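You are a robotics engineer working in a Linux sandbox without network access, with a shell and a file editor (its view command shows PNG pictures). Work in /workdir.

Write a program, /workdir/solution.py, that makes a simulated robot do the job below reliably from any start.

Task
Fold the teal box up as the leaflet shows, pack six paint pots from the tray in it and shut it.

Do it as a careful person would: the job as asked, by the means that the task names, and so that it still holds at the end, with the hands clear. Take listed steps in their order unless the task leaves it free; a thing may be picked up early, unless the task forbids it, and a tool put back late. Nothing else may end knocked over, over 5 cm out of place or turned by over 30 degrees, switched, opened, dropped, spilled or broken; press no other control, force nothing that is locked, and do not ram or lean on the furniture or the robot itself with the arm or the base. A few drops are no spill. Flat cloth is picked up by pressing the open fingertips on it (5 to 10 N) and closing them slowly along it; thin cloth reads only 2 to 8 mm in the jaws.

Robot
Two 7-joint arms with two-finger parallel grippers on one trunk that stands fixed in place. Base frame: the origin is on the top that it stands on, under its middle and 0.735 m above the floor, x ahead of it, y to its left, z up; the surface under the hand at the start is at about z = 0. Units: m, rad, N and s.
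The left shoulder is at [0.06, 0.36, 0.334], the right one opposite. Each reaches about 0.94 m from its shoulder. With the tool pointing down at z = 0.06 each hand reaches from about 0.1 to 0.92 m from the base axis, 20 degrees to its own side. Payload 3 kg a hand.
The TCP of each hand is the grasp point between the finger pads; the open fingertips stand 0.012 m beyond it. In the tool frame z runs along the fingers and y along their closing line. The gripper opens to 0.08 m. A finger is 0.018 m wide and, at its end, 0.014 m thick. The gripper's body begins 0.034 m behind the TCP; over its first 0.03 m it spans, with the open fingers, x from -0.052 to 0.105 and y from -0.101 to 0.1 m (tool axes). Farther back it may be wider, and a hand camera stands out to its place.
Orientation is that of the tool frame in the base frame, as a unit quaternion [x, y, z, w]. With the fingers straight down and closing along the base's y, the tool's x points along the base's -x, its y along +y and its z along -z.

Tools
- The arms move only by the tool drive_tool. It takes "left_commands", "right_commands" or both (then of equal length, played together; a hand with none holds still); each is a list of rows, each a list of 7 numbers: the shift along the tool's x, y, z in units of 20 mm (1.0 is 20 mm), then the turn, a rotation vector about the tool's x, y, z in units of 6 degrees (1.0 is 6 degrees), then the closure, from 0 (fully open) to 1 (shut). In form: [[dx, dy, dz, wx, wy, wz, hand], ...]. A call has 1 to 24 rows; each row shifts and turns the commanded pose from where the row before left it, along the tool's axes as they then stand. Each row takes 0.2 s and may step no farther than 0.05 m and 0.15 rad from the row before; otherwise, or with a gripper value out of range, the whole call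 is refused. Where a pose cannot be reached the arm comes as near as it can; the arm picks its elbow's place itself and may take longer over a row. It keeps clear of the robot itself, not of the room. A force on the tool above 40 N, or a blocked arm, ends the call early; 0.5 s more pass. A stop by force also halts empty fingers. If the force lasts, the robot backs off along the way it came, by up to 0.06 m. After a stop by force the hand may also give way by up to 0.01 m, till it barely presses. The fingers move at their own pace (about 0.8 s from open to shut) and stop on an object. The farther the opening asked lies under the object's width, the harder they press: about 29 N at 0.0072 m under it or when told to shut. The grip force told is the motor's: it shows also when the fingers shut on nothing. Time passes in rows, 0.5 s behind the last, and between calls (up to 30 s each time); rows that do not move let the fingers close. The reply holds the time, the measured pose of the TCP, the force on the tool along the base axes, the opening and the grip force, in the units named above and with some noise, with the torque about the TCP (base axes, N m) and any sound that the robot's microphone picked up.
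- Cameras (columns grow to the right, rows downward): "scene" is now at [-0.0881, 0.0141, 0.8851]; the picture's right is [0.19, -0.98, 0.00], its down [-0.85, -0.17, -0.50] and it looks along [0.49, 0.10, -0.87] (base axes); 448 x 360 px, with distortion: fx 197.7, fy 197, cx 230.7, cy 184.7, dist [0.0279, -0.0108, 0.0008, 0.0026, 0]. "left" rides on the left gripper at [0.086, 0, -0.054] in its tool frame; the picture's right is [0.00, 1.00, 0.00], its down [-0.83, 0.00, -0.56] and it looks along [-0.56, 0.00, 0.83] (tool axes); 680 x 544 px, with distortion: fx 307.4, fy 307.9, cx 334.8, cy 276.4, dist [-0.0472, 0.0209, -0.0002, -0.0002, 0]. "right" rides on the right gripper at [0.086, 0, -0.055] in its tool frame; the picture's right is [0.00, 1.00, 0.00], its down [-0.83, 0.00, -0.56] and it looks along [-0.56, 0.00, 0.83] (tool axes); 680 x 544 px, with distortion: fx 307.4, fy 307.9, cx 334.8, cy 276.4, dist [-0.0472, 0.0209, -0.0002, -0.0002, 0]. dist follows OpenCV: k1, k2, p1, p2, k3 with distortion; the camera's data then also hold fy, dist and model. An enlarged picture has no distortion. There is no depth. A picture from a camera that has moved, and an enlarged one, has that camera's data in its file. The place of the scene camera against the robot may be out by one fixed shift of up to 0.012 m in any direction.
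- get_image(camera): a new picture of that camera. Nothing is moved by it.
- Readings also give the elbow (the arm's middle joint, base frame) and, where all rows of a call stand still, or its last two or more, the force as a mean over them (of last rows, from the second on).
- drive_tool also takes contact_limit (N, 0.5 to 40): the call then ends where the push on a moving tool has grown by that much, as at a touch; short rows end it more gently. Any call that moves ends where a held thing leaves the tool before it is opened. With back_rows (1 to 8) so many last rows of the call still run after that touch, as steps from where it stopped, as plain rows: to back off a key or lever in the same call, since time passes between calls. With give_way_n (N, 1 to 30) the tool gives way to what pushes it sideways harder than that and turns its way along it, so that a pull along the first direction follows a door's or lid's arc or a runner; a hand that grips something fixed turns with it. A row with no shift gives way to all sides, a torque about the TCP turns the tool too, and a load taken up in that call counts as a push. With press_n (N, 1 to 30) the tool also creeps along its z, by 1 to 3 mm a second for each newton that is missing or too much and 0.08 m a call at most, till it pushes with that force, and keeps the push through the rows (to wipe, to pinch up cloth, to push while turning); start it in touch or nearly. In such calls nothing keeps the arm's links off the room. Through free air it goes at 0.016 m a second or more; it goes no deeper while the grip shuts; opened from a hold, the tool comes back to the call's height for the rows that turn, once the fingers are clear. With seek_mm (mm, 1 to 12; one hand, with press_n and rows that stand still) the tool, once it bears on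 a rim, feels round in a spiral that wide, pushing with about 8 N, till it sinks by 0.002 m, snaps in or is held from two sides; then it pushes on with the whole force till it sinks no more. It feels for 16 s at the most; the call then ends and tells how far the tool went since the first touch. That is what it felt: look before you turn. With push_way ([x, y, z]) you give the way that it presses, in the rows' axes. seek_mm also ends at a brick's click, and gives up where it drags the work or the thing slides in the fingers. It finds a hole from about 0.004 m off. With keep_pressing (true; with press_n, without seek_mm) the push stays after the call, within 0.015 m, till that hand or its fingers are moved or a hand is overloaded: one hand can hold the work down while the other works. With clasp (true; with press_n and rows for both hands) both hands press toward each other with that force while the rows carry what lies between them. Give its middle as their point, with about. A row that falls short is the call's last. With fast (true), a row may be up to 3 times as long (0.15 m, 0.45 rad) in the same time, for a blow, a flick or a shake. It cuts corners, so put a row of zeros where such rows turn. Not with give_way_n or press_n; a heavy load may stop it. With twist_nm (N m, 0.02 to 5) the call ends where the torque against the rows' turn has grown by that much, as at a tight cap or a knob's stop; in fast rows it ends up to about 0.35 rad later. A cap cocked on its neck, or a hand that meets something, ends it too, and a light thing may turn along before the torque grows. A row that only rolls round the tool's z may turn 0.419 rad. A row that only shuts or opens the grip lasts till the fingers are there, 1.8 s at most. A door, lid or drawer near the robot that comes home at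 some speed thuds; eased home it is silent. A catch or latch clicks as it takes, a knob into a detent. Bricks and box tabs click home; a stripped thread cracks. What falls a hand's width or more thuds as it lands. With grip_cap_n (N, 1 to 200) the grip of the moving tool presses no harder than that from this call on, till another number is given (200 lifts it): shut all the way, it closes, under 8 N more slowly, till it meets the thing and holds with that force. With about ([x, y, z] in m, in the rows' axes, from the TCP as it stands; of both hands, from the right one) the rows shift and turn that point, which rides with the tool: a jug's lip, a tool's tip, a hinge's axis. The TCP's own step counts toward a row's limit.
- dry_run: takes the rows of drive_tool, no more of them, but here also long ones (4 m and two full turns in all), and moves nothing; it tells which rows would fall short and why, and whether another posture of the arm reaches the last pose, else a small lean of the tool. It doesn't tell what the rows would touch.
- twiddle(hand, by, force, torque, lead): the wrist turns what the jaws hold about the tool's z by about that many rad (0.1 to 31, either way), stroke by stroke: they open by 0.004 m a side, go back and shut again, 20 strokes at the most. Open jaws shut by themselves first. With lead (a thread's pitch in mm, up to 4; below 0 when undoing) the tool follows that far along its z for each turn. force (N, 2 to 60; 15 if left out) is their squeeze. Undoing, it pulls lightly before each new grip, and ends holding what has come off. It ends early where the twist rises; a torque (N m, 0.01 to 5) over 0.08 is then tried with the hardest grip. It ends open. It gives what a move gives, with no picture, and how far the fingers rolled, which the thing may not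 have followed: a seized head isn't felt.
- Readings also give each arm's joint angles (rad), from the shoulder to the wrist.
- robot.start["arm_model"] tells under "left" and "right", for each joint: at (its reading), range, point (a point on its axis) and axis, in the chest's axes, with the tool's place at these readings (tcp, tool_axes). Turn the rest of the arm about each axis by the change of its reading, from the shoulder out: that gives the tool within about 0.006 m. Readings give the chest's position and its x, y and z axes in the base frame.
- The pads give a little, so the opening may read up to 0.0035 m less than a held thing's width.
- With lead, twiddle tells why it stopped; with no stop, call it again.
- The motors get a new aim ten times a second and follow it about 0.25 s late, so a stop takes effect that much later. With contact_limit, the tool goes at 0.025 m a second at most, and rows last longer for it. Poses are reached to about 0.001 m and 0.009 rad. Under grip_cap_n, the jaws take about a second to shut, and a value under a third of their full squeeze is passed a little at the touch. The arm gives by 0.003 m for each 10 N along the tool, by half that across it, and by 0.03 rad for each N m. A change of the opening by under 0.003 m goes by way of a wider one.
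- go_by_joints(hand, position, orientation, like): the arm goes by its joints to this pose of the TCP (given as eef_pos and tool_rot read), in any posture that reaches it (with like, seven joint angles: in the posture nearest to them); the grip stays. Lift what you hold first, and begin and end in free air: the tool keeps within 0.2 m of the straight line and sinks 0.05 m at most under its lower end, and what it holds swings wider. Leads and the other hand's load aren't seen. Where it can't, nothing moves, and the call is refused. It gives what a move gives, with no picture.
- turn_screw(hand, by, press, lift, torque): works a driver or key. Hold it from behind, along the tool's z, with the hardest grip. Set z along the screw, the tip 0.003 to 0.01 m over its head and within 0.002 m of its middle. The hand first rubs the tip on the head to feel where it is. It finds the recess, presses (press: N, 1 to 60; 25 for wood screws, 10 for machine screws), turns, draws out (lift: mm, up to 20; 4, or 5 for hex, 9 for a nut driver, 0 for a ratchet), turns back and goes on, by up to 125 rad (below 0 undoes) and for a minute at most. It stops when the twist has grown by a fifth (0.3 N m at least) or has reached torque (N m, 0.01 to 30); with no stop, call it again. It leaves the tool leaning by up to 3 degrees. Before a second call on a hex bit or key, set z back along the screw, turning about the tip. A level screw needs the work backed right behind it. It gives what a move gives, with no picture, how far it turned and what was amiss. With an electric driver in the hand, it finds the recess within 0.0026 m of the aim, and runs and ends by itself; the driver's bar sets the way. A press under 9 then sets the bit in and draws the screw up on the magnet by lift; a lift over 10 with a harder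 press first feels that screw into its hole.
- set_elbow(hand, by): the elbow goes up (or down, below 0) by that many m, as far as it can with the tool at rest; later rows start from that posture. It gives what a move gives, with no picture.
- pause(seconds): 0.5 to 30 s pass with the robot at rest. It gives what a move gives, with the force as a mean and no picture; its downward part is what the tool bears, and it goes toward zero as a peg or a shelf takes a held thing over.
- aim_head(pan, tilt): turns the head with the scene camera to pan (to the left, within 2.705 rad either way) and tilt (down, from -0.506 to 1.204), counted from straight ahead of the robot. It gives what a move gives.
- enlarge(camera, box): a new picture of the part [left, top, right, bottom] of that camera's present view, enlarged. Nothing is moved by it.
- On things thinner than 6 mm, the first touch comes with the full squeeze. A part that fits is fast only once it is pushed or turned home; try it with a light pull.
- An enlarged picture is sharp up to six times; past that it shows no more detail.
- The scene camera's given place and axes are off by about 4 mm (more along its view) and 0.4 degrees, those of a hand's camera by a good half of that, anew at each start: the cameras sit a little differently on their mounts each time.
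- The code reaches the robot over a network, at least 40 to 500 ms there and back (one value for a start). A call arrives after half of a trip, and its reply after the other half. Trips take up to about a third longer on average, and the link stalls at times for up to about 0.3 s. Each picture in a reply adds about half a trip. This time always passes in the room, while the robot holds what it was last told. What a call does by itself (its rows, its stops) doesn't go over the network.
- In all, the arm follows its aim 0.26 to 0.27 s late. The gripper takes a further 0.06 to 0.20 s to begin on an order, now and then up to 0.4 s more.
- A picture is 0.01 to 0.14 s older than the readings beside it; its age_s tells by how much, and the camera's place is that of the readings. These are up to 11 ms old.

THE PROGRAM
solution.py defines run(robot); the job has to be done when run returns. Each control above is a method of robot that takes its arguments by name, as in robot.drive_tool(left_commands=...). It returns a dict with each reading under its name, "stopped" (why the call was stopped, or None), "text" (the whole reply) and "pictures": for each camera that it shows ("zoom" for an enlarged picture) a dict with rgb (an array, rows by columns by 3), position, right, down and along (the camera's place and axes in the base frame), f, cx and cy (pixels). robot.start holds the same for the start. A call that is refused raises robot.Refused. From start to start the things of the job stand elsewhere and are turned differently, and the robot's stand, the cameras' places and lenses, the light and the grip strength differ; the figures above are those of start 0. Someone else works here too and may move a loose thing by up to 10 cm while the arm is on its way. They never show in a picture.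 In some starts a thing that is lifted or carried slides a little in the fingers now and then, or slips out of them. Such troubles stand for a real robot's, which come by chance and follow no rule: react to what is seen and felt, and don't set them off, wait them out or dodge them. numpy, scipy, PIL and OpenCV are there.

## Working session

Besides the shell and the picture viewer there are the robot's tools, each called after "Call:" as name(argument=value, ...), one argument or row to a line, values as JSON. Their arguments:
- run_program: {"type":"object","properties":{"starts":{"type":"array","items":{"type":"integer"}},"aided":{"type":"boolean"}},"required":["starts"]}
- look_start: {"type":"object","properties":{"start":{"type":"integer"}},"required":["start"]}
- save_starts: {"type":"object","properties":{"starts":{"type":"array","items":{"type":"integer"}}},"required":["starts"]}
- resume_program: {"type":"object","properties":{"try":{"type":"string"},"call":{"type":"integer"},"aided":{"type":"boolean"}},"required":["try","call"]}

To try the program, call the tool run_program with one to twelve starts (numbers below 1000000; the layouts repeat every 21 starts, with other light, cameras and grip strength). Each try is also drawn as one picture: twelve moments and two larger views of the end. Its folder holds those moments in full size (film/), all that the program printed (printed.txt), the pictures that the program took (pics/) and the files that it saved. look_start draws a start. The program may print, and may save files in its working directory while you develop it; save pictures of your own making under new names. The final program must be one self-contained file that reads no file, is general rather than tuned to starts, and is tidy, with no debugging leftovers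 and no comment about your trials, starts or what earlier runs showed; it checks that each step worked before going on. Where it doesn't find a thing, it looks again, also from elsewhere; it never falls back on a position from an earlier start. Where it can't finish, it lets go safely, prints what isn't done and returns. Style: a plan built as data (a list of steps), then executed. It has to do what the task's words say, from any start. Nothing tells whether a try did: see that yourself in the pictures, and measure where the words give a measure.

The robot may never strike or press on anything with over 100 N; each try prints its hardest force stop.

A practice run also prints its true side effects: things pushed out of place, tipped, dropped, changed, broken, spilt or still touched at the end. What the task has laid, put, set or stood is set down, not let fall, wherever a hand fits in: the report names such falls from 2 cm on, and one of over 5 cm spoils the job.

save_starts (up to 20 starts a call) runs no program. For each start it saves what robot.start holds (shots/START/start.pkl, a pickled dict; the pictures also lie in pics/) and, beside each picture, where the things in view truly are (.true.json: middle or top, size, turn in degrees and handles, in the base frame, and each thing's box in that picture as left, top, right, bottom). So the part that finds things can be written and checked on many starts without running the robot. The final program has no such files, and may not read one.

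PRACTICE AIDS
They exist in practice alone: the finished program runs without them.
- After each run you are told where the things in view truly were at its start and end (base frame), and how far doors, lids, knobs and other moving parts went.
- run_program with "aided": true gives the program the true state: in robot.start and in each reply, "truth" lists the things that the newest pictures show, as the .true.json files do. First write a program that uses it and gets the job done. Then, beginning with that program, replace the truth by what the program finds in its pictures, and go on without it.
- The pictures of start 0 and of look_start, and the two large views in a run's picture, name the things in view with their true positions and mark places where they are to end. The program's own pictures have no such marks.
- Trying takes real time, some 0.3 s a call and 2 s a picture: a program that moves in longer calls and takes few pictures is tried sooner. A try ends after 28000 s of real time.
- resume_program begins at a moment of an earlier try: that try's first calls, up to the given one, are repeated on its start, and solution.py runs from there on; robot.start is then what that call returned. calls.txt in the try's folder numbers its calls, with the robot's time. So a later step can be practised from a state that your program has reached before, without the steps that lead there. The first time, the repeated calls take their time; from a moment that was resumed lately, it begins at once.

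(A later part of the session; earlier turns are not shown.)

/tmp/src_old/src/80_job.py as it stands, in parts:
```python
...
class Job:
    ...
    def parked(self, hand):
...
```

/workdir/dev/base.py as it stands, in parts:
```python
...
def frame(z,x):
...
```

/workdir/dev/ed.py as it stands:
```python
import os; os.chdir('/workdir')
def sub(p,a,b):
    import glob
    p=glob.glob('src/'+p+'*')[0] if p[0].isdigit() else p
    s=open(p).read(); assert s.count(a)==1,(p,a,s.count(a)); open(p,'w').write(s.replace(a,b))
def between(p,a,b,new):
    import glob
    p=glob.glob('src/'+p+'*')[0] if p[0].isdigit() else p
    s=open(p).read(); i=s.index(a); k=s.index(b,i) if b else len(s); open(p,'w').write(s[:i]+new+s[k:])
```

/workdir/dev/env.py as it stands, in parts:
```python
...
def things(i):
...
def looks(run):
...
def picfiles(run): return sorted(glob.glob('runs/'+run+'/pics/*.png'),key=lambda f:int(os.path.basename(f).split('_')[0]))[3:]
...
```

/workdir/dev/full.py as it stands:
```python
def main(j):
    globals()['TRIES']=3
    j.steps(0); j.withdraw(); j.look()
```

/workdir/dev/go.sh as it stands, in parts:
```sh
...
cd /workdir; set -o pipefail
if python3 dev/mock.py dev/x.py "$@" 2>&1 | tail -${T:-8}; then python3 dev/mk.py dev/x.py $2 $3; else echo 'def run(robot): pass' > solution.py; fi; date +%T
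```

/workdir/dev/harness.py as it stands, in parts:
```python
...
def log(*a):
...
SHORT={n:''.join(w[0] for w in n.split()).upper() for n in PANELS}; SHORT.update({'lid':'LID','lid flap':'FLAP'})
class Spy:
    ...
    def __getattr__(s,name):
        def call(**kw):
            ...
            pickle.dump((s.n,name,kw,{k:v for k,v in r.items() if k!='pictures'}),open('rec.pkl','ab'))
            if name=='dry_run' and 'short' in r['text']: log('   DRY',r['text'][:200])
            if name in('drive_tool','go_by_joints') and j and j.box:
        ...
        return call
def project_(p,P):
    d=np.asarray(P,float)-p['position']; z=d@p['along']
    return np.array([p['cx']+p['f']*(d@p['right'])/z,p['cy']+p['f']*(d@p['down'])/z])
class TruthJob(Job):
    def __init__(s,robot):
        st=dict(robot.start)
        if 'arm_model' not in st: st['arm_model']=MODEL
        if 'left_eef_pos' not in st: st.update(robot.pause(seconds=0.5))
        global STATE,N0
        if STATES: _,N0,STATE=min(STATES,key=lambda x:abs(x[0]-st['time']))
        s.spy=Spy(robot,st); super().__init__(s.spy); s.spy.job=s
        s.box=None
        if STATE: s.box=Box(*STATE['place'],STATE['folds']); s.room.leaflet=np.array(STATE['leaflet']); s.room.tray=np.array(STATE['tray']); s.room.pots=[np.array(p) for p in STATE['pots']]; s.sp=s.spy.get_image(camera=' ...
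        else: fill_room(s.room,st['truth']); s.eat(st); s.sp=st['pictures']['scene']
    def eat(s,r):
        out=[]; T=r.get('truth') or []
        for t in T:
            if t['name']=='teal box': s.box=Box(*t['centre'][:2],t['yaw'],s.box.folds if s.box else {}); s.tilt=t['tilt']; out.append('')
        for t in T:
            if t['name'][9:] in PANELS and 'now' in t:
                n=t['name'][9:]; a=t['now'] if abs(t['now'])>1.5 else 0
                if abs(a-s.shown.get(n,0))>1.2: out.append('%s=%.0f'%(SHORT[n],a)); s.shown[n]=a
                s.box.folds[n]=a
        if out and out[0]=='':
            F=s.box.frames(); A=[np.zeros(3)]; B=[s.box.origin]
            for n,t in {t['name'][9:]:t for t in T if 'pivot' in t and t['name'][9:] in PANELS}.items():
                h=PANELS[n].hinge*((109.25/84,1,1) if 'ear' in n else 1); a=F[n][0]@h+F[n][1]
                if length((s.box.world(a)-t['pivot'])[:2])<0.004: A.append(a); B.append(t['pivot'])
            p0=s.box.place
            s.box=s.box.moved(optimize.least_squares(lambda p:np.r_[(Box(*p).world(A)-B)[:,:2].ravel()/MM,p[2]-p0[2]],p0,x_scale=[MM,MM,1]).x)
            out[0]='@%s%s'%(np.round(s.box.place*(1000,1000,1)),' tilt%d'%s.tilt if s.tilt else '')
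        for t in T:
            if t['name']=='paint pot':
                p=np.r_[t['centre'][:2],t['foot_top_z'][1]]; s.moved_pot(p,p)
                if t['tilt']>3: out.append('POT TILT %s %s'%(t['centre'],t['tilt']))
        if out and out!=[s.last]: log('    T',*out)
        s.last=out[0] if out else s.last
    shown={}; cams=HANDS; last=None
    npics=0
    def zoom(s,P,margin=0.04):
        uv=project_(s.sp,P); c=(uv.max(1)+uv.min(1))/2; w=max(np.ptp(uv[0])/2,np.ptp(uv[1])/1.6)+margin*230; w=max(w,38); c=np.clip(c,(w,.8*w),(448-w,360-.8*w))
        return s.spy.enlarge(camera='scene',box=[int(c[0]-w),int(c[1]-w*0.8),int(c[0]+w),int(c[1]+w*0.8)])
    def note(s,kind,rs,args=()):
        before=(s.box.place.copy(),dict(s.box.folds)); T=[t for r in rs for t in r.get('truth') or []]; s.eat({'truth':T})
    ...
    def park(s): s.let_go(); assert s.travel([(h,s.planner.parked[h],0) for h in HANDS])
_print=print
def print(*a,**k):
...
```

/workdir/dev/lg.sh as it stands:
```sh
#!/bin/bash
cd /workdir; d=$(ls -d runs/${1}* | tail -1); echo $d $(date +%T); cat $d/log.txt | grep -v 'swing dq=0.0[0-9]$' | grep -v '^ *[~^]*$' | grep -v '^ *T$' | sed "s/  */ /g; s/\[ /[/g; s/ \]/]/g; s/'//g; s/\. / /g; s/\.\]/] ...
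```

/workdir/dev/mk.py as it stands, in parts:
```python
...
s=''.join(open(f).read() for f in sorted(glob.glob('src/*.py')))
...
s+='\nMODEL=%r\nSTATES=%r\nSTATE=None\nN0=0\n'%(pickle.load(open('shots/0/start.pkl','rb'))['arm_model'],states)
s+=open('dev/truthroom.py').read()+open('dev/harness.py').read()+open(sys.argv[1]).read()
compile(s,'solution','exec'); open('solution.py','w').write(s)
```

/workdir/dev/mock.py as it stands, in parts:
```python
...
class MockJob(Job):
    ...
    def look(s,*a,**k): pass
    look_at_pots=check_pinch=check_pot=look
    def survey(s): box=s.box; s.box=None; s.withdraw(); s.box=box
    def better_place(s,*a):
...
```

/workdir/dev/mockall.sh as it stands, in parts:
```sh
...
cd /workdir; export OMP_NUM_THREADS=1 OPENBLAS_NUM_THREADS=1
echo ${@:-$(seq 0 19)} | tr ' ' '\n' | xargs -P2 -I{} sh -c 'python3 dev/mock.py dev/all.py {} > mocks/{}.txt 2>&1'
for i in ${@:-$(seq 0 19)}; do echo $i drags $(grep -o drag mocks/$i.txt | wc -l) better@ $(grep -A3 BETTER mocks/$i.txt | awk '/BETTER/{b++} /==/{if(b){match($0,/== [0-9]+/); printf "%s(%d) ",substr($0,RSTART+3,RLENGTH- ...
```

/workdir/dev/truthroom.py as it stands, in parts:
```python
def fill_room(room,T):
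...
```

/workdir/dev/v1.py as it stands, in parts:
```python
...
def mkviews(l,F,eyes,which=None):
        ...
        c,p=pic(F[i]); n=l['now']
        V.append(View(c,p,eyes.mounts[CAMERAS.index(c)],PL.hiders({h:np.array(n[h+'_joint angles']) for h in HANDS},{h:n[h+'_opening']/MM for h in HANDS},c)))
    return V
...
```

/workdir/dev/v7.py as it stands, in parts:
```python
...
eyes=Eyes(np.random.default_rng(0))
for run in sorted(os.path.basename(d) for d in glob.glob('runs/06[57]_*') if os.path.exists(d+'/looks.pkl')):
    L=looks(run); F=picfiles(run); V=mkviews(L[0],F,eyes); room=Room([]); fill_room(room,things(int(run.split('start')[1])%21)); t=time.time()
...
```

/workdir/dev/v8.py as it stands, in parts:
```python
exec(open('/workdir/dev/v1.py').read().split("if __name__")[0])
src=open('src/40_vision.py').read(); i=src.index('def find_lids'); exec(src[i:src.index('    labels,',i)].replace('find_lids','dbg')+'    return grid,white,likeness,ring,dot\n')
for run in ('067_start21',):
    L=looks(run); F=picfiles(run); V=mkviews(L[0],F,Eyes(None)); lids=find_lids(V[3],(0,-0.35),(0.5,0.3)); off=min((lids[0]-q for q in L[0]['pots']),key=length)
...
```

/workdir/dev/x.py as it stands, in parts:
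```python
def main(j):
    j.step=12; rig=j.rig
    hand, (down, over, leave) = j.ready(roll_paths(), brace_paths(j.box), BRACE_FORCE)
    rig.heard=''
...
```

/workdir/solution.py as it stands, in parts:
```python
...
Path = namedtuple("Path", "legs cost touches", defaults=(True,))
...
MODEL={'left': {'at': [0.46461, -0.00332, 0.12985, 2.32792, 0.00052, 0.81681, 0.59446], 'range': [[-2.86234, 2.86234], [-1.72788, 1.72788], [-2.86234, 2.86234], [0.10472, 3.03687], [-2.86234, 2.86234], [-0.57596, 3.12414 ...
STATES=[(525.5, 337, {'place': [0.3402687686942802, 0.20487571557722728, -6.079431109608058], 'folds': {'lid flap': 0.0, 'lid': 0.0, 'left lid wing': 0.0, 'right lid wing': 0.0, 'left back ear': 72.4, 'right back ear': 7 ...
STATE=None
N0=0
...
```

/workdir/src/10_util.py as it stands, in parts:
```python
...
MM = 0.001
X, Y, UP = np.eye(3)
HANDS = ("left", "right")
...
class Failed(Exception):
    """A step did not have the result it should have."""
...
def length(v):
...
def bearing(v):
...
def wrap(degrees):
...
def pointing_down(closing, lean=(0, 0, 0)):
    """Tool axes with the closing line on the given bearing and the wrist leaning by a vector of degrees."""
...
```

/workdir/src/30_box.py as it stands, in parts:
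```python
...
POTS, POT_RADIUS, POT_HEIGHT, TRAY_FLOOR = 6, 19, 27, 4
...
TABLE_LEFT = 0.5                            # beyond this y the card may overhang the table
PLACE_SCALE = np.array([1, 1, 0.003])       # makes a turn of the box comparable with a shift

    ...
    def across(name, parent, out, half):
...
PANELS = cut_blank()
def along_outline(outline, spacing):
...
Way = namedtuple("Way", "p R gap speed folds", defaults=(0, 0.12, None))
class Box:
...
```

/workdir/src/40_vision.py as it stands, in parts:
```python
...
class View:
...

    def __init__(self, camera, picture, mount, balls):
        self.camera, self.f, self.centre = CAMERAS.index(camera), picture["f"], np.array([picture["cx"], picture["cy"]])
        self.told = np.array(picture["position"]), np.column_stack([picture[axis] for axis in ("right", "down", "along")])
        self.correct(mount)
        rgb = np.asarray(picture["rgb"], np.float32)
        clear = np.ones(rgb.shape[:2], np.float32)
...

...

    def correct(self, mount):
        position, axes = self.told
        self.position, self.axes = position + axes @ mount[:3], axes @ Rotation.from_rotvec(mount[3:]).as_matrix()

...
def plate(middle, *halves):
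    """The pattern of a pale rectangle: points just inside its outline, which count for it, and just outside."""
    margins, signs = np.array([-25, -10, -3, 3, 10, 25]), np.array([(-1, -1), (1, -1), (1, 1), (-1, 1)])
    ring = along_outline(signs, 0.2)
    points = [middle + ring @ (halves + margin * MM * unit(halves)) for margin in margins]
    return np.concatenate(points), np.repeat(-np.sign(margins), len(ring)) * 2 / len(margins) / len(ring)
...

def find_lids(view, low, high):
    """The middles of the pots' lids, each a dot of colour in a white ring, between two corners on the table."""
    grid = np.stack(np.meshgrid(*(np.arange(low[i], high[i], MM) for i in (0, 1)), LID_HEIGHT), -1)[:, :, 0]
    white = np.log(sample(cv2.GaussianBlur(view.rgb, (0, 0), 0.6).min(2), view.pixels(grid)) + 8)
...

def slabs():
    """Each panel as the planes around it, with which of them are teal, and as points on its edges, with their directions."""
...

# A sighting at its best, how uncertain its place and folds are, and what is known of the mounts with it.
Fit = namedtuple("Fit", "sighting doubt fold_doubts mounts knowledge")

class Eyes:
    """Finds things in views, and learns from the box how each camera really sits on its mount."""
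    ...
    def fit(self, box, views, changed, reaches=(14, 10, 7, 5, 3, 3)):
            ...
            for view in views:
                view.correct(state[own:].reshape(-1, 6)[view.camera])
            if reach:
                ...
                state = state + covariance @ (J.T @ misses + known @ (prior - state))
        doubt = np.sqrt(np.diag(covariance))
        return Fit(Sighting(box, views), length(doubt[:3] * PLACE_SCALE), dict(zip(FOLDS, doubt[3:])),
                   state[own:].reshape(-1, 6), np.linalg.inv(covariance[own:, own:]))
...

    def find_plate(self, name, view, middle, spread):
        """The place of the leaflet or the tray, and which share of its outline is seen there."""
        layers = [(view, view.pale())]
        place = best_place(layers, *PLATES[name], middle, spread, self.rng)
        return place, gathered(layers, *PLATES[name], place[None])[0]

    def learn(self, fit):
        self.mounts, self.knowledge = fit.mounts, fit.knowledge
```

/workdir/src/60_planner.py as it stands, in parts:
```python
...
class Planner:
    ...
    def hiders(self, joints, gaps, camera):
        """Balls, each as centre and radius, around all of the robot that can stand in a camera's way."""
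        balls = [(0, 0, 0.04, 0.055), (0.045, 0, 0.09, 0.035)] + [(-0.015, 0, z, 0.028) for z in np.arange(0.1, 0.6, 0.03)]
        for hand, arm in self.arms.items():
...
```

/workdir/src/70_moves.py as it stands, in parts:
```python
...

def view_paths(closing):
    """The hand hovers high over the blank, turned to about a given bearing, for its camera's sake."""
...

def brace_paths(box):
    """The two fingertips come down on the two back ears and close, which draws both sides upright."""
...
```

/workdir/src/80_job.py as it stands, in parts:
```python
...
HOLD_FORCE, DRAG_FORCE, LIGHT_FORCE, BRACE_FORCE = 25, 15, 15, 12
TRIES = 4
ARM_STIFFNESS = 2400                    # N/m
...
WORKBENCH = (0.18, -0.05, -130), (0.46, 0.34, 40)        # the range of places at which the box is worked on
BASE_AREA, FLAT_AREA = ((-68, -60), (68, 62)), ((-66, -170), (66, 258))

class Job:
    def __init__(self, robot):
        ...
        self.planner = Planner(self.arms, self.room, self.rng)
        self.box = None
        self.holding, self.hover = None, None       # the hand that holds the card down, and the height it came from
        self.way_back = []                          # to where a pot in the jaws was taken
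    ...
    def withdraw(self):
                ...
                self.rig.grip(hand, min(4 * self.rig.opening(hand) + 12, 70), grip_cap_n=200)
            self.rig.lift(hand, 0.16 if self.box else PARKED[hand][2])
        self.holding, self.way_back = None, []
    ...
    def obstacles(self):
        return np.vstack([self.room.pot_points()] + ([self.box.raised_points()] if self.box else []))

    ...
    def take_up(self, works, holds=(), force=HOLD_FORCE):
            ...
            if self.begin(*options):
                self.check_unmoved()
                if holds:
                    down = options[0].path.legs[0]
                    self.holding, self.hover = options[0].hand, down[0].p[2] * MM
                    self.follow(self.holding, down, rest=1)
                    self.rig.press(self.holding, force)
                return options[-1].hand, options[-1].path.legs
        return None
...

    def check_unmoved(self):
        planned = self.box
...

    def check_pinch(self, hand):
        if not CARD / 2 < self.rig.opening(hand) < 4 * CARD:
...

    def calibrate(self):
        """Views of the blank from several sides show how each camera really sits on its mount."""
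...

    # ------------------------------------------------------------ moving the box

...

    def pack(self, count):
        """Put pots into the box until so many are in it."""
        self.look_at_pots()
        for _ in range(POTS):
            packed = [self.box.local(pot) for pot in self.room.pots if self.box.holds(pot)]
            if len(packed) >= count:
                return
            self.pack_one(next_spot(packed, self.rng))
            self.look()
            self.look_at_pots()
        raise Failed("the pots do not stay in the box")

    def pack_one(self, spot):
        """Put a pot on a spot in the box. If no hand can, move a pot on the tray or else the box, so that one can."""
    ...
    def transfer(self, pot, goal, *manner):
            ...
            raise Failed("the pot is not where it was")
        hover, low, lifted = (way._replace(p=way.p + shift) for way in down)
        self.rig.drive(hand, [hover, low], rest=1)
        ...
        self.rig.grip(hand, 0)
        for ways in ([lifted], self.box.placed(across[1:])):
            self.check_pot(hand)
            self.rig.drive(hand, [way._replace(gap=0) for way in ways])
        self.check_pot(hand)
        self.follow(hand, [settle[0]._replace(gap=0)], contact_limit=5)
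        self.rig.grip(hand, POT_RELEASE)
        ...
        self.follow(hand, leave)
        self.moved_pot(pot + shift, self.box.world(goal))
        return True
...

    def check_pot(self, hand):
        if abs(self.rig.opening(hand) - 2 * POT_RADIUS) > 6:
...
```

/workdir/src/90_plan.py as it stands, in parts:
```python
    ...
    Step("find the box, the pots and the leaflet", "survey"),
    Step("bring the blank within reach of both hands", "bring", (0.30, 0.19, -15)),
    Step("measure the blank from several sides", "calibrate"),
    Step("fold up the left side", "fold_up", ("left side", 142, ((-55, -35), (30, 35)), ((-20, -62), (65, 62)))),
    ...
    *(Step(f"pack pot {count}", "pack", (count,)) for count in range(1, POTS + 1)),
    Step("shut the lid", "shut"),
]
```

```bash
cd /workdir && python3 - <<'E'
exec(open('/workdir/dev/ed.py').read())
sub('60',"(0.045, 0, 0.09, 0.035)] + [(-0.015, 0, z, 0.028) for z in np.arange(0.1, 0.6, 0.03)]","(0.045, 0, 0.09, 0.035), (-0.05, 0, 0.09, 0.035)]")
E
python3 dev/v7.py
```

```text
065_start0 448 L [ 3.  5. -1.] 0.51 P 6 [-1.4  6.2] [0.6 0.4] T [ 0.  8. -1.] 0.66 B [-1.  4. -0.] 0.91 t 0.1 0.2 0.6
065_start13 448 L [-0.  7.  0.] 0.56 P 6 [-4.1  6.5] [0.5 0.3] T [-2.  8.  0.] 0.64 B [-4.  5. -0.] 0.88 t 0.1 0.2 0.7
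065_start14 448 L [ 1. 21. -1.] 0.50 P 6 [ 4.5 14.3] [1.  0.8] T [ 7. 15.  1.] 0.54 B [ 3. 14.  1.] 0.95 t 0.1 0.2 0.1
065_start8 448 L [-5. -8.  1.] 0.41 P 6 [-5.2 -7.3] [0.5 0.3] T [-4. -7. -1.] 0.63 B [-9. -3. -0.] 0.90 t 0.1 0.2 0.6
067_start21 448 L [-3.  8. -1.] 0.52 P 6 [-5.1  7.4] [0.5 0.3] T [-3.  9. -0.] 0.68 B [-7.  5.  0.] 0.92 t 0.1 0.2 0.6
067_start22 448 L [ 6. -7.  0.] 0.55 P 6 [ 3.9 -6.3] [0.6 0.5] T [ 5. -4. -1.] 0.62 B [ 7. -4. -0.] 0.90 t 0.1 0.2 0.6
067_start23 448 L [4. 3. 0.] 0.58 P 6 [-0.1  5. ] [0.8 0.4] T [2. 6. 1.] 0.63 B [-3.  2. -0.] 0.93 t 0.1 0.2 0.6
067_start26 448 L [-8. -4.  0.] 0.51 P 6 [-8.3 -3.8] [0.5 0.1] T [-7. -3.  0.] 0.66 B [-8. -6. -0.] 0.93 t 0.1 0.2 0.7
067_start27 448 L [11.  2. -0.] 0.49 P 6 [ 8.3 -2.3] [0.3 0.3] T [10. -1.  0.] 0.60 B [ 5. -0. -0.] 0.90 t 0.1 0.2 0.6
067_start33 448 L [-10.  -8.   1.] 0.53 P 6 [-9.6 -4.3] [0.3 0.6] T [-8. -3. -1.] 0.64 B [-12. -10.   0.] 0.91 t 0.1 0.2 0.6
067_start34 448 L [ 3.  6. -0.] 0.59 P 6 [-0.6  6.4] [0.7 0.3] T [2. 8. 1.] 0.61 B [ 3.  3. -0.] 0.88 t 0.1 0.2 0.7
067_start35 448 L [-6.  9. -1.] 0.55 P 6 [-6.1 10.2] [0.7 0.8] T [-4. 10.  1.] 0.60 B [-2.  9. -0.] 0.95 t 0.1 0.2 0.1
067_start37 448 L [ 7. -1. -0.] 0.50 P 6 [3.7 0.4] [0.5 0.5] T [5. 4. 1.] 0.53 B [ 4.  1. -0.] 0.90 t 0.1 0.2 0.6
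067_start8 448 L [-7. -7.  1.] 0.41 P 6 [-5.2 -7.3] [0.5 0.3] T [-3. -7. -0.] 0.63 B [-8. -3. -0.] 0.90 t 0.1 0.2 0.6
```

```bash
cd /workdir && cat > dev/v9.py <<'E'
exec(open('/workdir/dev/v1.py').read().split("if __name__")[0])
for run in sys.argv[1:]:
    L=looks(run); F=picfiles(run); eyes=Eyes(np.random.default_rng(0)); E={0:[],1:[],2:[]}
    for k,l in enumerate(L):
        if k==0: continue
        V=mkviews(l,F,eyes,[1] if l['kind']=='survey' else None); b=Box(*l['place'],l['folds'])
        if l['kind']!='pots':
            f=eyes.fit(b,V,l['args'])
            if f.sighting.agreement>0.7: eyes.learn(f)
        if l['step']<21 or l['step']>26: continue
        out=[]
        for v in V:
            P=np.array(l['pots']); lids=find_lids(v,(0,-0.36),(0.55,0.4)); s=Sighting(b,[v]); vis=v.shows(P)
            e=[min((x-q for q in P),key=length)*1000 for x in lids]; E[v.camera]+=[x for x in e if length(x)<10]
            miss=[('B' if b.holds(q) else 'T') for q,w in zip(P,vis) if w and not any(length(q-x)<0.01 for x in lids)]
            bad=[np.round(x[:2]).tolist() for x in e if length(x[:2])>2.5]
            if miss or bad: out.append('c%d n%d miss %s %s'%(v.camera,len(lids),''.join(miss),bad or ''))
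        if out: print(k,l['kind'],*out)
    for c in E:
        if E[c]: print(run,c,len(E[c]),np.mean(E[c],0).round(1),np.std(E[c],0).round(1))
E
python3 dev/v9.py 067_start8 > my/a.txt & python3 dev/v9.py 067_start27 > my/b.txt; wait; cat my/a.txt my/b.txt
```

```text
67 pots c0 n4 miss  [[0.0, 3.0]]
69 pots c0 n4 miss T [[0.0, 2.0]]
73 box c1 n4 miss T 
75 box c1 n3 miss  [[1.0, 3.0]]
78 box c1 n4 miss  [[1.0, -3.0]]
79 pots c0 n3 miss B 
84 pots c0 n1 miss B 
85 box c1 n3 miss B 
91 pots c0 n1 miss B 
92 pots c0 n1 miss B 
95 box c1 n5 miss B 
96 pots c0 n0 miss B 
067_start8 0 56 [-0.3  1.5  0.2] [0.4 0.8 0.4]
067_start8 1 32 [0.5 0.3 0.6] [0.8 0.9 0.5]
067_start8 2 6 [-0.1 -0.2  0.2] [0.4 0.3 0.4]
90 box c1 n4 miss T 
104 box c0 n1 miss B 
067_start27 0 57 [-0.3  1.5  0.2] [0.4 0.5 0.4]
067_start27 1 38 [-0.2 -0.   0.5] [0.5 0.5 0.5]
```

```bash
cd /workdir && cat > dev/v10.py <<'E'
exec(open('/workdir/dev/v1.py').read().split("if __name__")[0])
eyes=Eyes(np.random.default_rng(0))
src=open('src/40_vision.py').read(); i=src.index('def find_lids'); exec(src[i:src.index('    labels,',i)].replace('find_lids','dbg')+'    return grid,white,likeness,ring,dot\n')
for run in sorted(os.path.basename(d) for d in glob.glob('runs/067_*') if os.path.exists(d+'/looks.pkl')):
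    L=looks(run); F=picfiles(run); V=mkviews(L[0],F,eyes); room=Room([]); fill_room(room,things(int(run.split('start')[1])%21)); t=time.time()
    q,s2=eyes.find_plate('tray',V[0],np.r_[0.3,0.05,0],np.array([0.27,0.4,90])); d=(q-room.tray)*(1000,1000,1); d[2]=(d[2]+90)%180-90; out=[]
    for v in V[:2]:
        grid,_,lk,_,_=dbg(v,(0,-0.45),(0.6,0.5)); near=[length(grid-p)<0.022 for p in room.pots]
        out.append('f%.0f %s false %.2f'%(v.f,np.round([lk[n].max() for n in near],2),lk[~np.any(near,0)].max()))
    print(run,'T',d.round(),'%.2f'%s2,*out)
E
python3 dev/v10.py
```

```text
067_start21 T [-4.  9. -0.] 0.68 f221 [0.03 0.02 0.06 0.07 0.04 0.01] false -0.00 f400 [ 0.43 -0.    0.53  0.53  0.34  0.46] false 0.01
067_start22 T [ 5. -5. -1.] 0.62 f203 [0.03 0.09 0.11 0.22 0.11 0.13] false 0.00 f401 [0.54 0.92 0.64 0.89 0.98 0.88] false -0.00
067_start23 T [2. 6. 1.] 0.63 f188 [ 0.01  0.01  0.03  0.09  0.09 -0.  ] false 0.01 f401 [0.67 0.61 0.7  0.69 0.87 0.35] false 0.14
067_start26 T [-7. -4.  1.] 0.66 f239 [0.07 0.16 0.18 0.11 0.23 0.1 ] false 0.00 f402 [0.46 0.58 0.69 0.81 0.76 0.61] false -0.00
067_start27 T [10. -1.  0.] 0.60 f188 [ 0.01 -0.02  0.05  0.01  0.07  0.02] false 0.00 f401 [0.62 0.65 0.49 0.43 0.53 0.62] false 0.00
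067_start33 T [-8. -3. -0.] 0.64 f233 [0.12 0.18 0.15 0.3  0.3  0.25] false 0.01 f401 [0.62 0.87 0.79 0.81 1.   0.81] false -0.00
067_start34 T [2. 8. 1.] 0.61 f201 [0.02 0.1  0.06 0.01 0.12 0.01] false -0.00 f402 [0.42 0.64 0.56 0.44 0.86 0.57] false -0.00
067_start35 T [-5. 10.  0.] 0.60 f234 [0.23 0.17 0.06 0.06 0.13 0.11] false -0.00 f402 [-0.    0.8  -0.    0.49  0.64  0.69] false -0.00
067_start37 T [4. 4. 1.] 0.53 f179 [-0.01  0.01  0.02 -0.02  0.03  0.02] false 0.08 f403 [0.5  0.46 0.51 0.63 0.63 0.36] false -0.00
067_start8 T [-4. -7. -1.] 0.63 f189 [0.08 0.04 0.08 0.05 0.14 0.12] false 0.01 f401 [0.54 0.53 0.97 1.   0.82 1.02] false 0.01
```

```bash
cd /workdir && python3 - <<'E'
exec(open('/workdir/dev/ed.py').read())
sub('40',"""        doubt = np.sqrt(np.diag(covariance))
""","""        doubt = np.sqrt(np.diag(np.linalg.inv((J.T @ J + known)[:own, :own])))
""")
between('40',"# A sighting at its best","class Eyes",'''class Fit(namedtuple("Fit", "sighting doubt fold_doubts mounts knowledge")):
    """A sighting at its best, how uncertain its place and its folds are, and what is known of the mounts with it."""

    def sure(self, folds=()):
        return self.sighting.agreement > 0.62 and self.doubt < 0.002 and all(self.fold_doubts[name] < 3 for name in folds)


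''')
between('40',"    def find_plate","    def learn",'''    def find_plate(self, name, view, middle, spread):
        """The place of the leaflet or the tray, and which share of its outline is seen there and at the spread's middle."""
        layers = [(view, view.pale())]
        place = best_place(layers, *PLATES[name], middle, spread, self.rng)
        return place, *gathered(layers, *PLATES[name], np.array([place, middle]))

''')
between('70',"def view_paths","def brace_paths",'''def view_paths(middle, closing):
    """The hand hovers high over a spot, turned to about a given bearing, for its camera's sake."""
    return [Path([[Way(above(middle + (x, y, 0), 190), pointing_down(closing + skew), folds=AS_IT_IS)]],
                 np.hypot(x, y) / 100 + abs(skew) / 50, False)
            for x, y, skew in itertools.product(range(-120, 121, 40), range(-120, 121, 40), (-20, 0, 20))]


''')
between('80',"    def check_unmoved","    def check_pinch","")
between('80',"    def calibrate","    # ------------------------------------------------------------ moving the box",'''    # ------------------------------------------------------------ looking

    def view(self, camera, around=None):
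        """A new view from a camera. The scene camera's can be enlarged around some points."""
        if around is None:
            picture = self.rig.robot.get_image(camera=camera)["pictures"][camera]
        else:
            picture = self.rig.robot.enlarge(camera=camera, box=self.overview.frame(around))["pictures"]["zoom"]
        joints, gaps = ({hand: read(hand) for hand in HANDS} for read in (self.rig.joints, self.rig.opening))
        return View(camera, picture, self.eyes.mounts, self.planner.hiders(joints, gaps, camera))

    def views(self, *clouds):
        """Each set of points from the scene camera, and all from the hands that are near them."""
        near = [hand for hand in HANDS if length(np.vstack(clouds) - self.rig.pose(hand)[0]).min() < 0.26]
        return [self.view("scene", cloud) for cloud in clouds] + [self.view(hand) for hand in near]

    def hover_over(self, spot, hand, closing):
        choices = self.planner.choices(self.box, view_paths(self.box.local(spot), closing), hands=[hand])
        return any(self.begin(option) for _, option in choices)

    def vantages(self, *clouds):
        """Views of some sets of points: as the arms stand, then with them out of the way, then with a hand above."""
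        yield self.views(*clouds)
        self.withdraw()
        yield self.views(*clouds)
        for closing, cloud, hand in itertools.product((90, 270), clouds, HANDS):
            if self.hover_over(cloud.mean(0), hand, closing):
                yield self.views(*clouds)

    def survey(self):
        self.withdraw()
        self.rig.take(self.rig.robot.aim_head(**HEAD))
        self.overview = self.view("scene")
        for name in PLATES:
            place, seen, _ = self.eyes.find_plate(name, self.overview, *SEARCH[name])
            if seen < 0.25:
                raise Failed(f"the {name} cannot be made out")
            setattr(self.room, name, place)
        self.look(around=TABLE_CORNERS, spread=SEARCH["box"][1])
        self.look_at_pots(anew=True)

    def calibrate(self, *closings):
        """Views of the blank from several sides show how each camera really sits on its mount."""
        for hand, closing in itertools.product(HANDS, closings):
            if self.hover_over(self.box.world(50 * Y), hand, closing):
                self.look()
        self.survey()

    def believe(self, fit, *folds):
        if fit.sure(folds):
            self.box = fit.sighting.box
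            self.eyes.learn(fit)
        return fit.sure(folds)

    def look(self, *folds, around=None, spread=NEARBY):
        """Measure where the box lies, and for certain how some of its folds stand."""
        for views in self.vantages(self.box.points() if around is None else around):
            if self.believe(self.eyes.find_box(self.box, views, spread, folds), *folds):
                return
        raise Failed("the box cannot be made out")

    def see_pots(self, views, believed):
        """The pots in some views, and those believed to stand elsewhere. False if they do not add up."""
        lids = [(length(lid - view.position) ** 2 / view.position[2], lid) for view in views for lid in find_lids(view)]
        lids = [lid for _, lid in sorted(lids, key=lambda pair: pair[0]) if self.room.leaflet_distance(lid) > 0]
        for pots in (distinct(lids), distinct(lids + believed)):
            if len(pots) == POTS:
                self.room.pots = pots
                return True
        return False

    def look_at_pots(self, anew=False):
        tray = SQUARE * 0.2 + self.room.tray * (1, 1, 0)
        seen = []
        for views in self.vantages(tray, self.box.world(SQUARE * 120)):
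            seen += views
            if self.see_pots(seen, [] if anew else self.room.pots):
                return
        raise Failed("not all pots are to be seen standing")

    def check_unmoved(self):
        """As far as can be seen from here, nothing has been moved while the arms were on their way."""
        planned, self.overview = self.box, self.view("scene")
        fit = self.eyes.find_box(planned, self.views(planned.points()), NEARBY)
        self.believe(fit)
        if fit.sighting.box.gone(planned) > 0.015 and fit.doubt < 0.005 or fit.sighting.score < -10:
            raise Failed("the box is not where it was")
        for name in PLATES:
            _, there, here = self.eyes.find_plate(name, self.overview, getattr(self.room, name), NEARBY)
            if there > max(here + 0.15, 0.25):
                raise Failed(f"the {name} is not where it was")

''')
sub('80',"""        self.box = None
""","""        self.eyes, self.overview = Eyes(self.rng), None
        self.box = Box(*SEARCH["box"][0])
""")
sub('80',"0.16 if self.box else","0.16 if self.overview else")
sub('80',"[self.room.pot_points()] + ([self.box.raised_points()] if self.box else [])","[self.room.pot_points(), self.box.raised_points()]")
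sub('80',"BASE_AREA, FLAT_AREA =",'''HEAD = {"pan": 0.3, "tilt": 1.1}
SEARCH = {"leaflet": ((0.5, 0.1, -90), (0.22, 0.35, 45)),       # the middle and the spread of the places searched
          "tray": ((0.3, 0.05, 0), (0.3, 0.45, 90)), "box": ((0.25, 0.1, -40), (0.3, 0.35, 180))}
NEARBY = 0.11, 0.11, 40
BASE_AREA, FLAT_AREA =''')
between('80',"    def pack(self","    def pack_one",'''    def pack(self, count):
        """Put pots into the box until so many are seen in it."""
        for _ in range(2 * POTS):
            self.look_at_pots(anew=count == POTS)
            packed = [self.box.local(pot) for pot in self.room.pots if self.box.holds(pot)]
            if len(packed) >= count:
                return
            self.pack_one(next_spot(packed, self.rng))
            self.look()
        raise Failed("the pots do not stay in the box")

''')
between('80',"        self.check_unmoved()\n        self.look_at_pots()","        hover, low, lifted",'''        self.check_unmoved()
        others = [other for other in self.room.pots if other is not pot]
        seen = self.see_pots([self.view(hand)], others)
        shift = min((other - pot for other in self.room.pots), key=length)
        if not seen or length(shift) > 0.012:
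            raise Failed("a pot is not where it was")
''')
sub('80',"""        self.check_pot(hand)
        self.follow(hand, [settle[0]""","""        self.check_pot(hand)
        self.check_unmoved()
        self.follow(hand, [across[-1]._replace(gap=0)])
        self.follow(hand, [settle[0]""")
sub('80',"self.box.placed(across[1:])","self.box.placed(across[1:-1])")
between('80',"        self.moved_pot(pot + shift","    def check_pot","""        self.room.pots = others
        return True

""")
sub('40',"def __init__(self, camera, picture, mount, balls)","def __init__(self, camera, picture, mounts, balls)")
sub('40',"        self.correct(mount)\n        rgb","        self.correct(mounts)\n        rgb")
sub('40',"""    def correct(self, mount):
        position, axes = self.told
""","""    def frame(self, points):
        \"\"\"The part of the picture to enlarge for some points, as left, top, right and bottom.\"\"\"
        pixels, size = self.pixels(points), np.array(self.clear.shape[::-1])
        half = size / 2 * np.clip(((np.ptp(pixels, axis=0) + 16) / size).max(), 0.17, 1)
        middle = np.clip((pixels.min(0) + pixels.max(0)) / 2, half, size - half)
        return [int(edge) for edge in (*middle - half, *middle + half)]

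    def correct(self, mounts):
        (position, axes), mount = self.told, mounts[self.camera]
""")
sub('40',"view.correct(state[own:].reshape(-1, 6)[view.camera])","view.correct(state[own:].reshape(-1, 6))")
sub('40',"def find_lids(view, low, high):","def find_lids(view):")
sub('40',", each a dot of colour in a white ring, between two corners on the table.",", each a dot of colour in a white ring.")
sub('40',"np.arange(low[i], high[i], MM) for i in (0, 1)","np.arange(*TABLE_CORNERS[::2, i], MM) for i in (0, 1)")
sub('40',"def slabs",'''def distinct(lids):
    return [lid for i, lid in enumerate(lids) if all(length(lid - other) > 0.025 for other in lids[:i])]


def slabs''')
sub('40',"""    margins, signs = np.array([-25, -10, -3, 3, 10, 25]), np.array([(-1, -1), (1, -1), (1, 1), (-1, 1)])
    ring = along_outline(signs, 0.2)
""","""    margins, ring = np.array([-25, -10, -3, 3, 10, 25]), along_outline(SQUARE[:, :2], 0.2)
""")
sub('30',"PLACE_SCALE =","""SQUARE = np.array([(-1, -1, 0), (1, -1, 0), (1, 1, 0), (-1, 1, 0)])
TABLE_CORNERS = (0.22, 0.07, 0) + SQUARE * (0.36, 0.48, 0)      # of the part of the table that is searched
PLACE_SCALE =""")
sub('90','''    Step("bring the blank within''','''    Step("measure the blank from close by", "calibrate", (90, 270)),
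    Step("bring the blank within''')
sub('90','"calibrate"),','"calibrate", (0, 90, 180, 270)),')
sub('90','''"shut"),
]
''','''"shut"),
    Step("take the hands away and see that the box stays shut", "finish"),
]


def run(robot):
    job = Job(robot)
    for index, step in enumerate(PLAN):
        if not job.attempt(step):
            job.attempt(Step("let go", "withdraw"))
            print("Not done:", "; ".join(step.title for step in PLAN[index:]))
            return
    print("The box is folded, packed and shut.")
''')
open('src/80_job.py','a').write('''
    def finish(self):
        self.withdraw()
        self.check_fold("lid", 90, 84)
''')
sub('dev/v1.py',"eyes.mounts[CAMERAS.index(c)]","eyes.mounts")
E
```

```text
(no output)
```

```bash
cd /workdir && cp dev/harness.py dev/harness_old.py && python3 - <<'E'
exec(open('/workdir/dev/ed.py').read())
H='dev/harness.py'
sub(H,"            if name=='dry_run' and","""            if 'truth' in r and j: j.eat(r['truth'])
            if r.get('pictures') and j: j.npics+=1
            if name=='dry_run' and""")
between(H,"def project_","_print=print",'''class TruthJob(Job):
    true=None; step=-1; npics=0; tpots=[]
    def __init__(s,robot):
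        st=dict(robot.start)
        if 'arm_model' not in st: st['arm_model']=MODEL
        if 'left_eef_pos' not in st: st.update(robot.pause(seconds=0.5))
        global STATE,N0
        if STATES: _,N0,STATE=min(STATES,key=lambda x:abs(x[0]-st['time']))
        s.spy=Spy(robot,st); super().__init__(s.spy); s.spy.job=s; s.shown={}
        if STATE:
            s.box=Box(*STATE['place'],STATE['folds']); s.room.leaflet=np.array(STATE['leaflet']); s.room.tray=np.array(STATE['tray']); s.room.pots=[np.array(p) for p in STATE['pots']]
            if 'mounts' in STATE: s.eyes.mounts=np.array(STATE['mounts']); s.eyes.knowledge=np.array(STATE['knowledge'])
            s.overview=s.view('scene')
        find=s.eyes.find_box
        def find_box(box,views,spread,changed=()):
            pickle.dump(dict(call=s.spy.n,step=s.step,place=box.place,folds=box.folds,views=[v.rec for v in views],spread=spread,changed=changed,mounts=s.eyes.mounts,knowledge=s.eyes.knowledge,true=s.true and (s.true.place,dict(s.true.folds))),open('looks.pkl','ab'))
            return find(box,views,spread,changed)
        s.eyes.find_box=find_box
    def eat(s,T):
        T=T or []; got=False
        for t in T:
            if t['name']=='teal box': s.true=Box(*t['centre'][:2],t['yaw'],s.true.folds if s.true else {}); s.tilt=t['tilt']; got=True
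            if t['name']=='paint pot':
                p=np.r_[t['centre'][:2],t['foot_top_z'][1]]; s.tpots=[q for q in s.tpots if length(q-p)>0.03]+[p]
                if t['tilt']>5: log('POT TILT %s %s'%(t['centre'],t['tilt']))
        for t in T:
            if s.true and t['name'][9:] in PANELS and 'now' in t: s.true.folds[t['name'][9:]]=t['now']
        if got:
            F=s.true.frames(); A=[np.zeros(3)]; B=[s.true.origin]; p0=s.true.place
            for n,t in {t['name'][9:]:t for t in T if 'pivot' in t and t['name'][9:] in PANELS}.items():
                h=PANELS[n].hinge*((109.25/84,1,1) if 'ear' in n else 1); a=F[n][0]@h+F[n][1]
                if length((s.true.world(a)-t['pivot'])[:2])<0.004: A.append(a); B.append(t['pivot'])
            s.true=s.true.moved(optimize.least_squares(lambda p:np.r_[(Box(*p).world(A)-B)[:,:2].ravel()/MM,p[2]-p0[2]],p0,x_scale=[MM,MM,1]).x)
    def view(s,camera,around=None):
        v=super().view(camera,around); v.rec=(camera,s.npics-1,{h:s.rig.joints(h) for h in HANDS},{h:s.rig.opening(h) for h in HANDS}); return v
    def believe(s,fit,*folds):
        ok=super().believe(fit,*folds); g=fit.sighting; b=g.box; t=s.true; out=[]
        for n in FOLDS:
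            a=b.folds[n]; e=a-t.folds.get(n,0) if t else 0
            if abs(a-s.shown.get(n,0))>3 or abs(e)>6 or n in folds: out.append('%s=%.0f'%(SHORT[n],a)+('(%+.0f)'%e if abs(e)>2 else '')); s.shown[n]=a
        log('    V%d'%s.spy.n,'' if ok else 'UNSURE','a%.2f n%d d%.1f'%(g.agreement,len(g.met),fit.doubt/MM),np.round(b.place*(1000,1000,1)),'e%s'%np.round([*t.local(b.origin)[:2],wrap(b.place[2]-t.place[2])],1) if t else '',*out,'tilt%d'%s.tilt if t and s.tilt else '')
        return ok
    def see_pots(s,views,believed):
        ok=super().see_pots(views,believed)
        log('    pots',ok,np.round(s.box.local(np.array(s.room.pots).reshape(-1,3))[:,:2]).astype(int).tolist(),np.round([min(length((p-q)[:2]) for q in s.tpots)/MM for p in s.room.pots],1) if s.tpots else '')
        return ok
    def begin(s,*options):
        for o in options:
            w=o.path.legs[:2][-1][0]; R=w.R
            log('  opt %s c%.2f p%s cam%.0f lean%s gap%d'%(o.hand[0],o.cost,np.round(w.p[:2]),bearing(R[:,0]),np.round(np.degrees(-R[:2,2])),w.gap))
        ok=super().begin(*options)
        if not ok: log('  NOBEGIN')
        return ok
    def better_place(s,*a):
        log('  BETTER?'); p=super().better_place(*a); log('  BETTER',p); return p
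    def mark(s,tag):
        log('==',tag,'call',s.spy.n,'real %.0f cpu %.0f'%(time.time()-T0,time.process_time()))
        with open('states.txt','a') as f: print(repr((s.spy.n,dict(place=s.box.place.tolist(),folds={k:float(v) for k,v in s.box.folds.items()},leaflet=s.room.leaflet.tolist(),tray=s.room.tray.tolist(),pots=[p.tolist() for p in s.room.pots],mounts=s.eyes.mounts.tolist(),knowledge=s.eyes.knowledge.tolist()))),file=f)
    def steps(s,a,b=None):
        for s.step,st in list(enumerate(PLAN))[a:b]:
            if not s.attempt(st): log('GAVE UP'); s.attempt(Step('let go','withdraw')); return
            s.mark('%d %s'%(s.step,st.title))
    def park(s): s.let_go(); assert s.travel([(h,s.planner.parked[h],0) for h in HANDS])
''')
M='dev/mock.py'
sub(M,"look_at_pots=check_pinch=check_pot=look","""check_unmoved=check_pinch=check_pot=look
    def see_pots(s,*a): return True
    def view(s,*a): pass
    def look_at_pots(s,anew=0): s.room.pots+=s.new; s.new=[]
    new=[]
    def transfer(s,pot,goal,*a):
        ok=super().transfer(pot,goal,*a)
        if ok: s.new=[s.box.world(goal)]
        return ok""")
sub(M,"box=s.box; s.box=None; s.withdraw(); s.box=box","s.withdraw(); s.overview=True")
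open('dev/full.py','w').write("def main(j):\n    j.steps(0)\n")
open('dev/x.py','w').write("def main(j):\n    j.steps(0,2)\n")
E
python3 dev/mock.py dev/x.py 3 && python3 dev/mk.py dev/x.py
```

```text
== 0 find the box, the pots and the leaflet t=7 calls 4 cpu 0 [  0.079   0.175 -81.   ]
 l c1.85 p[120. 170.] cam180 lean[-0. -0.] gap0 
 l c1.88 p[120. 170.] cam-0 lean[-0. -0.] gap0 
 r c0.87 p[40. 90.] cam180 lean[-0. -0.] gap0 
 r c0.53 p[40. 50.] cam-0 lean[-0. -0.] gap0 
== 1 measure the blank from close by t=40 calls 17 cpu 0 [  0.079   0.175 -81.   ]
```

Call:
run_program(
  starts=[3],
  aided=true,
)

```text
start 3: the program ran to its end; ended at 53 s after 39 calls; force stops 0; side effects: none; picture: runs/074_start3/film.png
truly, at the start (base frame, m): teal box middle [0.079, 0.175, 0.002], turned -81.0 degrees; paint pot middle [0.134, -0.117, 0.018], turned 25.0 degrees; teal box inside top [0.081, 0.176, 0.003], turned -81.0 degrees; paint pot middle [0.202, -0.24, 0.018], turned 9.0 degrees; paint pot middle [0.228, -0.145, 0.018], turned 11.0 degrees; paint pot middle [0.194, -0.084, 0.018], turned 39.0 degrees; paint pot middle [0.262, -0.207, 0.018], turned 23.0 degrees; paint pot middle [0.168, -0.178, 0.018], turned 37.0 degrees; box leaflet middle [0.589, 0.08, 0.133], turned -90.0 degrees; folded blue t-shirt middle [0.326, -0.517, 0.031], turned -89.0 degrees; folded green t-shirt middle [0.329, -0.513, 0.01], turned -91.0 degrees; teal box right lid wing middle [0.294, 0.109, 0.002], turned to 0.0 degrees (shut 90.0, open 0.0); teal box lid flap middle [0.367, 0.22, 0.002], turned to 0.0 degrees (shut 90.0, open 0.0); teal box lid middle [0.276, 0.206, 0.002], turned to 0.0 degrees (shut 90.0, open 0.0); teal box right back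 ear middle [0.196, 0.083, 0.002], turned to 0.0 degrees (shut 90.0, open 0.0); tray middle [0.198, -0.162, 0.005], turned 29.0 degrees
truly, at the end (base frame, m): teal box middle [0.079, 0.175, 0.002], turned -81.0 degrees; paint pot middle [0.134, -0.117, 0.018], turned 25.0 degrees; teal box inside top [0.081, 0.176, 0.003], turned -81.0 degrees; paint pot middle [0.202, -0.24, 0.018], turned 9.0 degrees; paint pot middle [0.228, -0.145, 0.018], turned 11.0 degrees; paint pot middle [0.194, -0.084, 0.018], turned 39.0 degrees; paint pot middle [0.262, -0.207, 0.018], turned 23.0 degrees; paint pot middle [0.168, -0.178, 0.018], turned 37.0 degrees; folded blue t-shirt middle [0.326, -0.517, 0.031], turned -89.0 degrees; folded green t-shirt middle [0.329, -0.513, 0.01], turned -91.0 degrees; teal box left lid wing middle [0.264, 0.304, 0.002], turned to 0.0 degrees (shut 90.0, open 0.0); teal box lid flap middle [0.367, 0.22, 0.002], turned to 0.0 degrees (shut 90.0, open 0.0); teal box left back ear middle [0.163, 0.299, 0.002], turned to 0.0 degrees (shut 90.0, open 0.0); teal box lid middle [0.276, 0.206, 0.002], turned to 0.0 degrees (shut 90.0, open 0.0)
truly, parts that move: teal box right lid wing turns from 90 (shut) to 0 (open) degrees: 0 at the start, 0 to 0 on the way, 0 at the end; teal box lid flap turns from 90 (shut) to 0 (open) degrees: 0 at the start, 0 to 0 on the way, 0 at the end; teal box lid turns from 90 (shut) to 0 (open) degrees: 0 at the start, 0 to 0 on the way, 0 at the end; teal box right back ear turns from 90 (shut) to 0 (open) degrees: 0 at the start, 0 to 0 on the way, 0 at the end; teal box left lid wing turns from 90 (shut) to 0 (open) degrees: 0 at the start, 0 to 0 on the way, 0 at the end; teal box left back ear turns from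 90 (shut) to 0 (open) degrees: 0 at the start, 0 to 0 on the way, 0 at the end; teal box right side turns from 90 (shut) to 0 (open) degrees: -0 at the start, -0 to -0 on the way, -0 at the end; teal box back wall turns from 90 (shut) to 0 (open) degrees: -0 at the start, -0 to -0 on the way, -0 at the end
```

```bash
cd /workdir && dev/lg.sh 074
```

```text
runs/074_start3 00:36:30
1 t1 l [239.9 79.8 309.2] F [-0 -0.6 0.2] M o80.1 h-0
2 t2 r [543.5 -276.4 309.6] F [0.4 -0 0.9] M o80.0 h-0
 V7 a0.88 n231 d1.2 [76 167 -81] e[8.2 -4.4 0.1] 
 pots True [[297, 10], [274, 74], [362, 34], [339, 98], [428, 59], [405, 122]] [8.1 8.3 8 8.2 6.9 7.2]
== 0 find the box, the pots and the leaflet call 9 real 13 cpu 4
 opt l c1.72 p[120 130] cam180 lean[-0 -0] gap0
11 t17 l swing dq=0.11
13 t19 l [119.6 130 190] F [-0.1 0.2 -0] M o0.0 h-0
 V15 a0.89 n256 d0.5 [76 174 -81] e[0.1 -3.3 0] 
 opt l c1.90 p[120 170] cam-0 lean[-0 -0] gap0
 V19 a0.85 n347 d0.5 [79 174 -81] e[0.5 -0.2 0.1] 
 opt r c0.87 p[40 90] cam180 lean[-0 -0] gap0
25 t38 r [39.9 89.9 190.1] F [-0.1 0 0] M o0.0 h0
 V27 a0.85 n242 d0.5 [79 175 -81] e[0.6 -0.3 0.1] 
 opt r c0.53 p[40 50] cam-0 lean[-0 -0] gap0
 V32 a0.83 n385 d0.4 [78 175 -81] e[0.1 -1.2 0.1] 
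 V37 a0.90 n231 d1.2 [78 176 -81] e[-0.1 -0.3 0.1] 
 pots True [[297, 10], [274, 73], [362, 34], [339, 97], [428, 58], [404, 121]] [1.1 0.8 1.2 1 2.2 2.3]
== 1 measure the blank from close by call 39 real 63 cpu 7
```

```bash
cd /workdir && sed -i 's/^TRIES = 4/TRIES = 5/' src/80_job.py && python3 dev/mk.py dev/full.py && cat > dev/mockall.sh <<'E'
#!/bin/bash
cd /workdir; mkdir -p my/mock; export OMP_NUM_THREADS=1 OPENBLAS_NUM_THREADS=1
echo "$@" | tr ' ' '\n' | xargs -P 2 -I{} sh -c 'python3 dev/mock.py dev/full.py {} > my/mock/{}.txt 2>&1'
E
chmod +x dev/mockall.sh; (nohup dev/mockall.sh $(seq 0 19) >/dev/null 2>&1 &)
```

```text
(no output)
```

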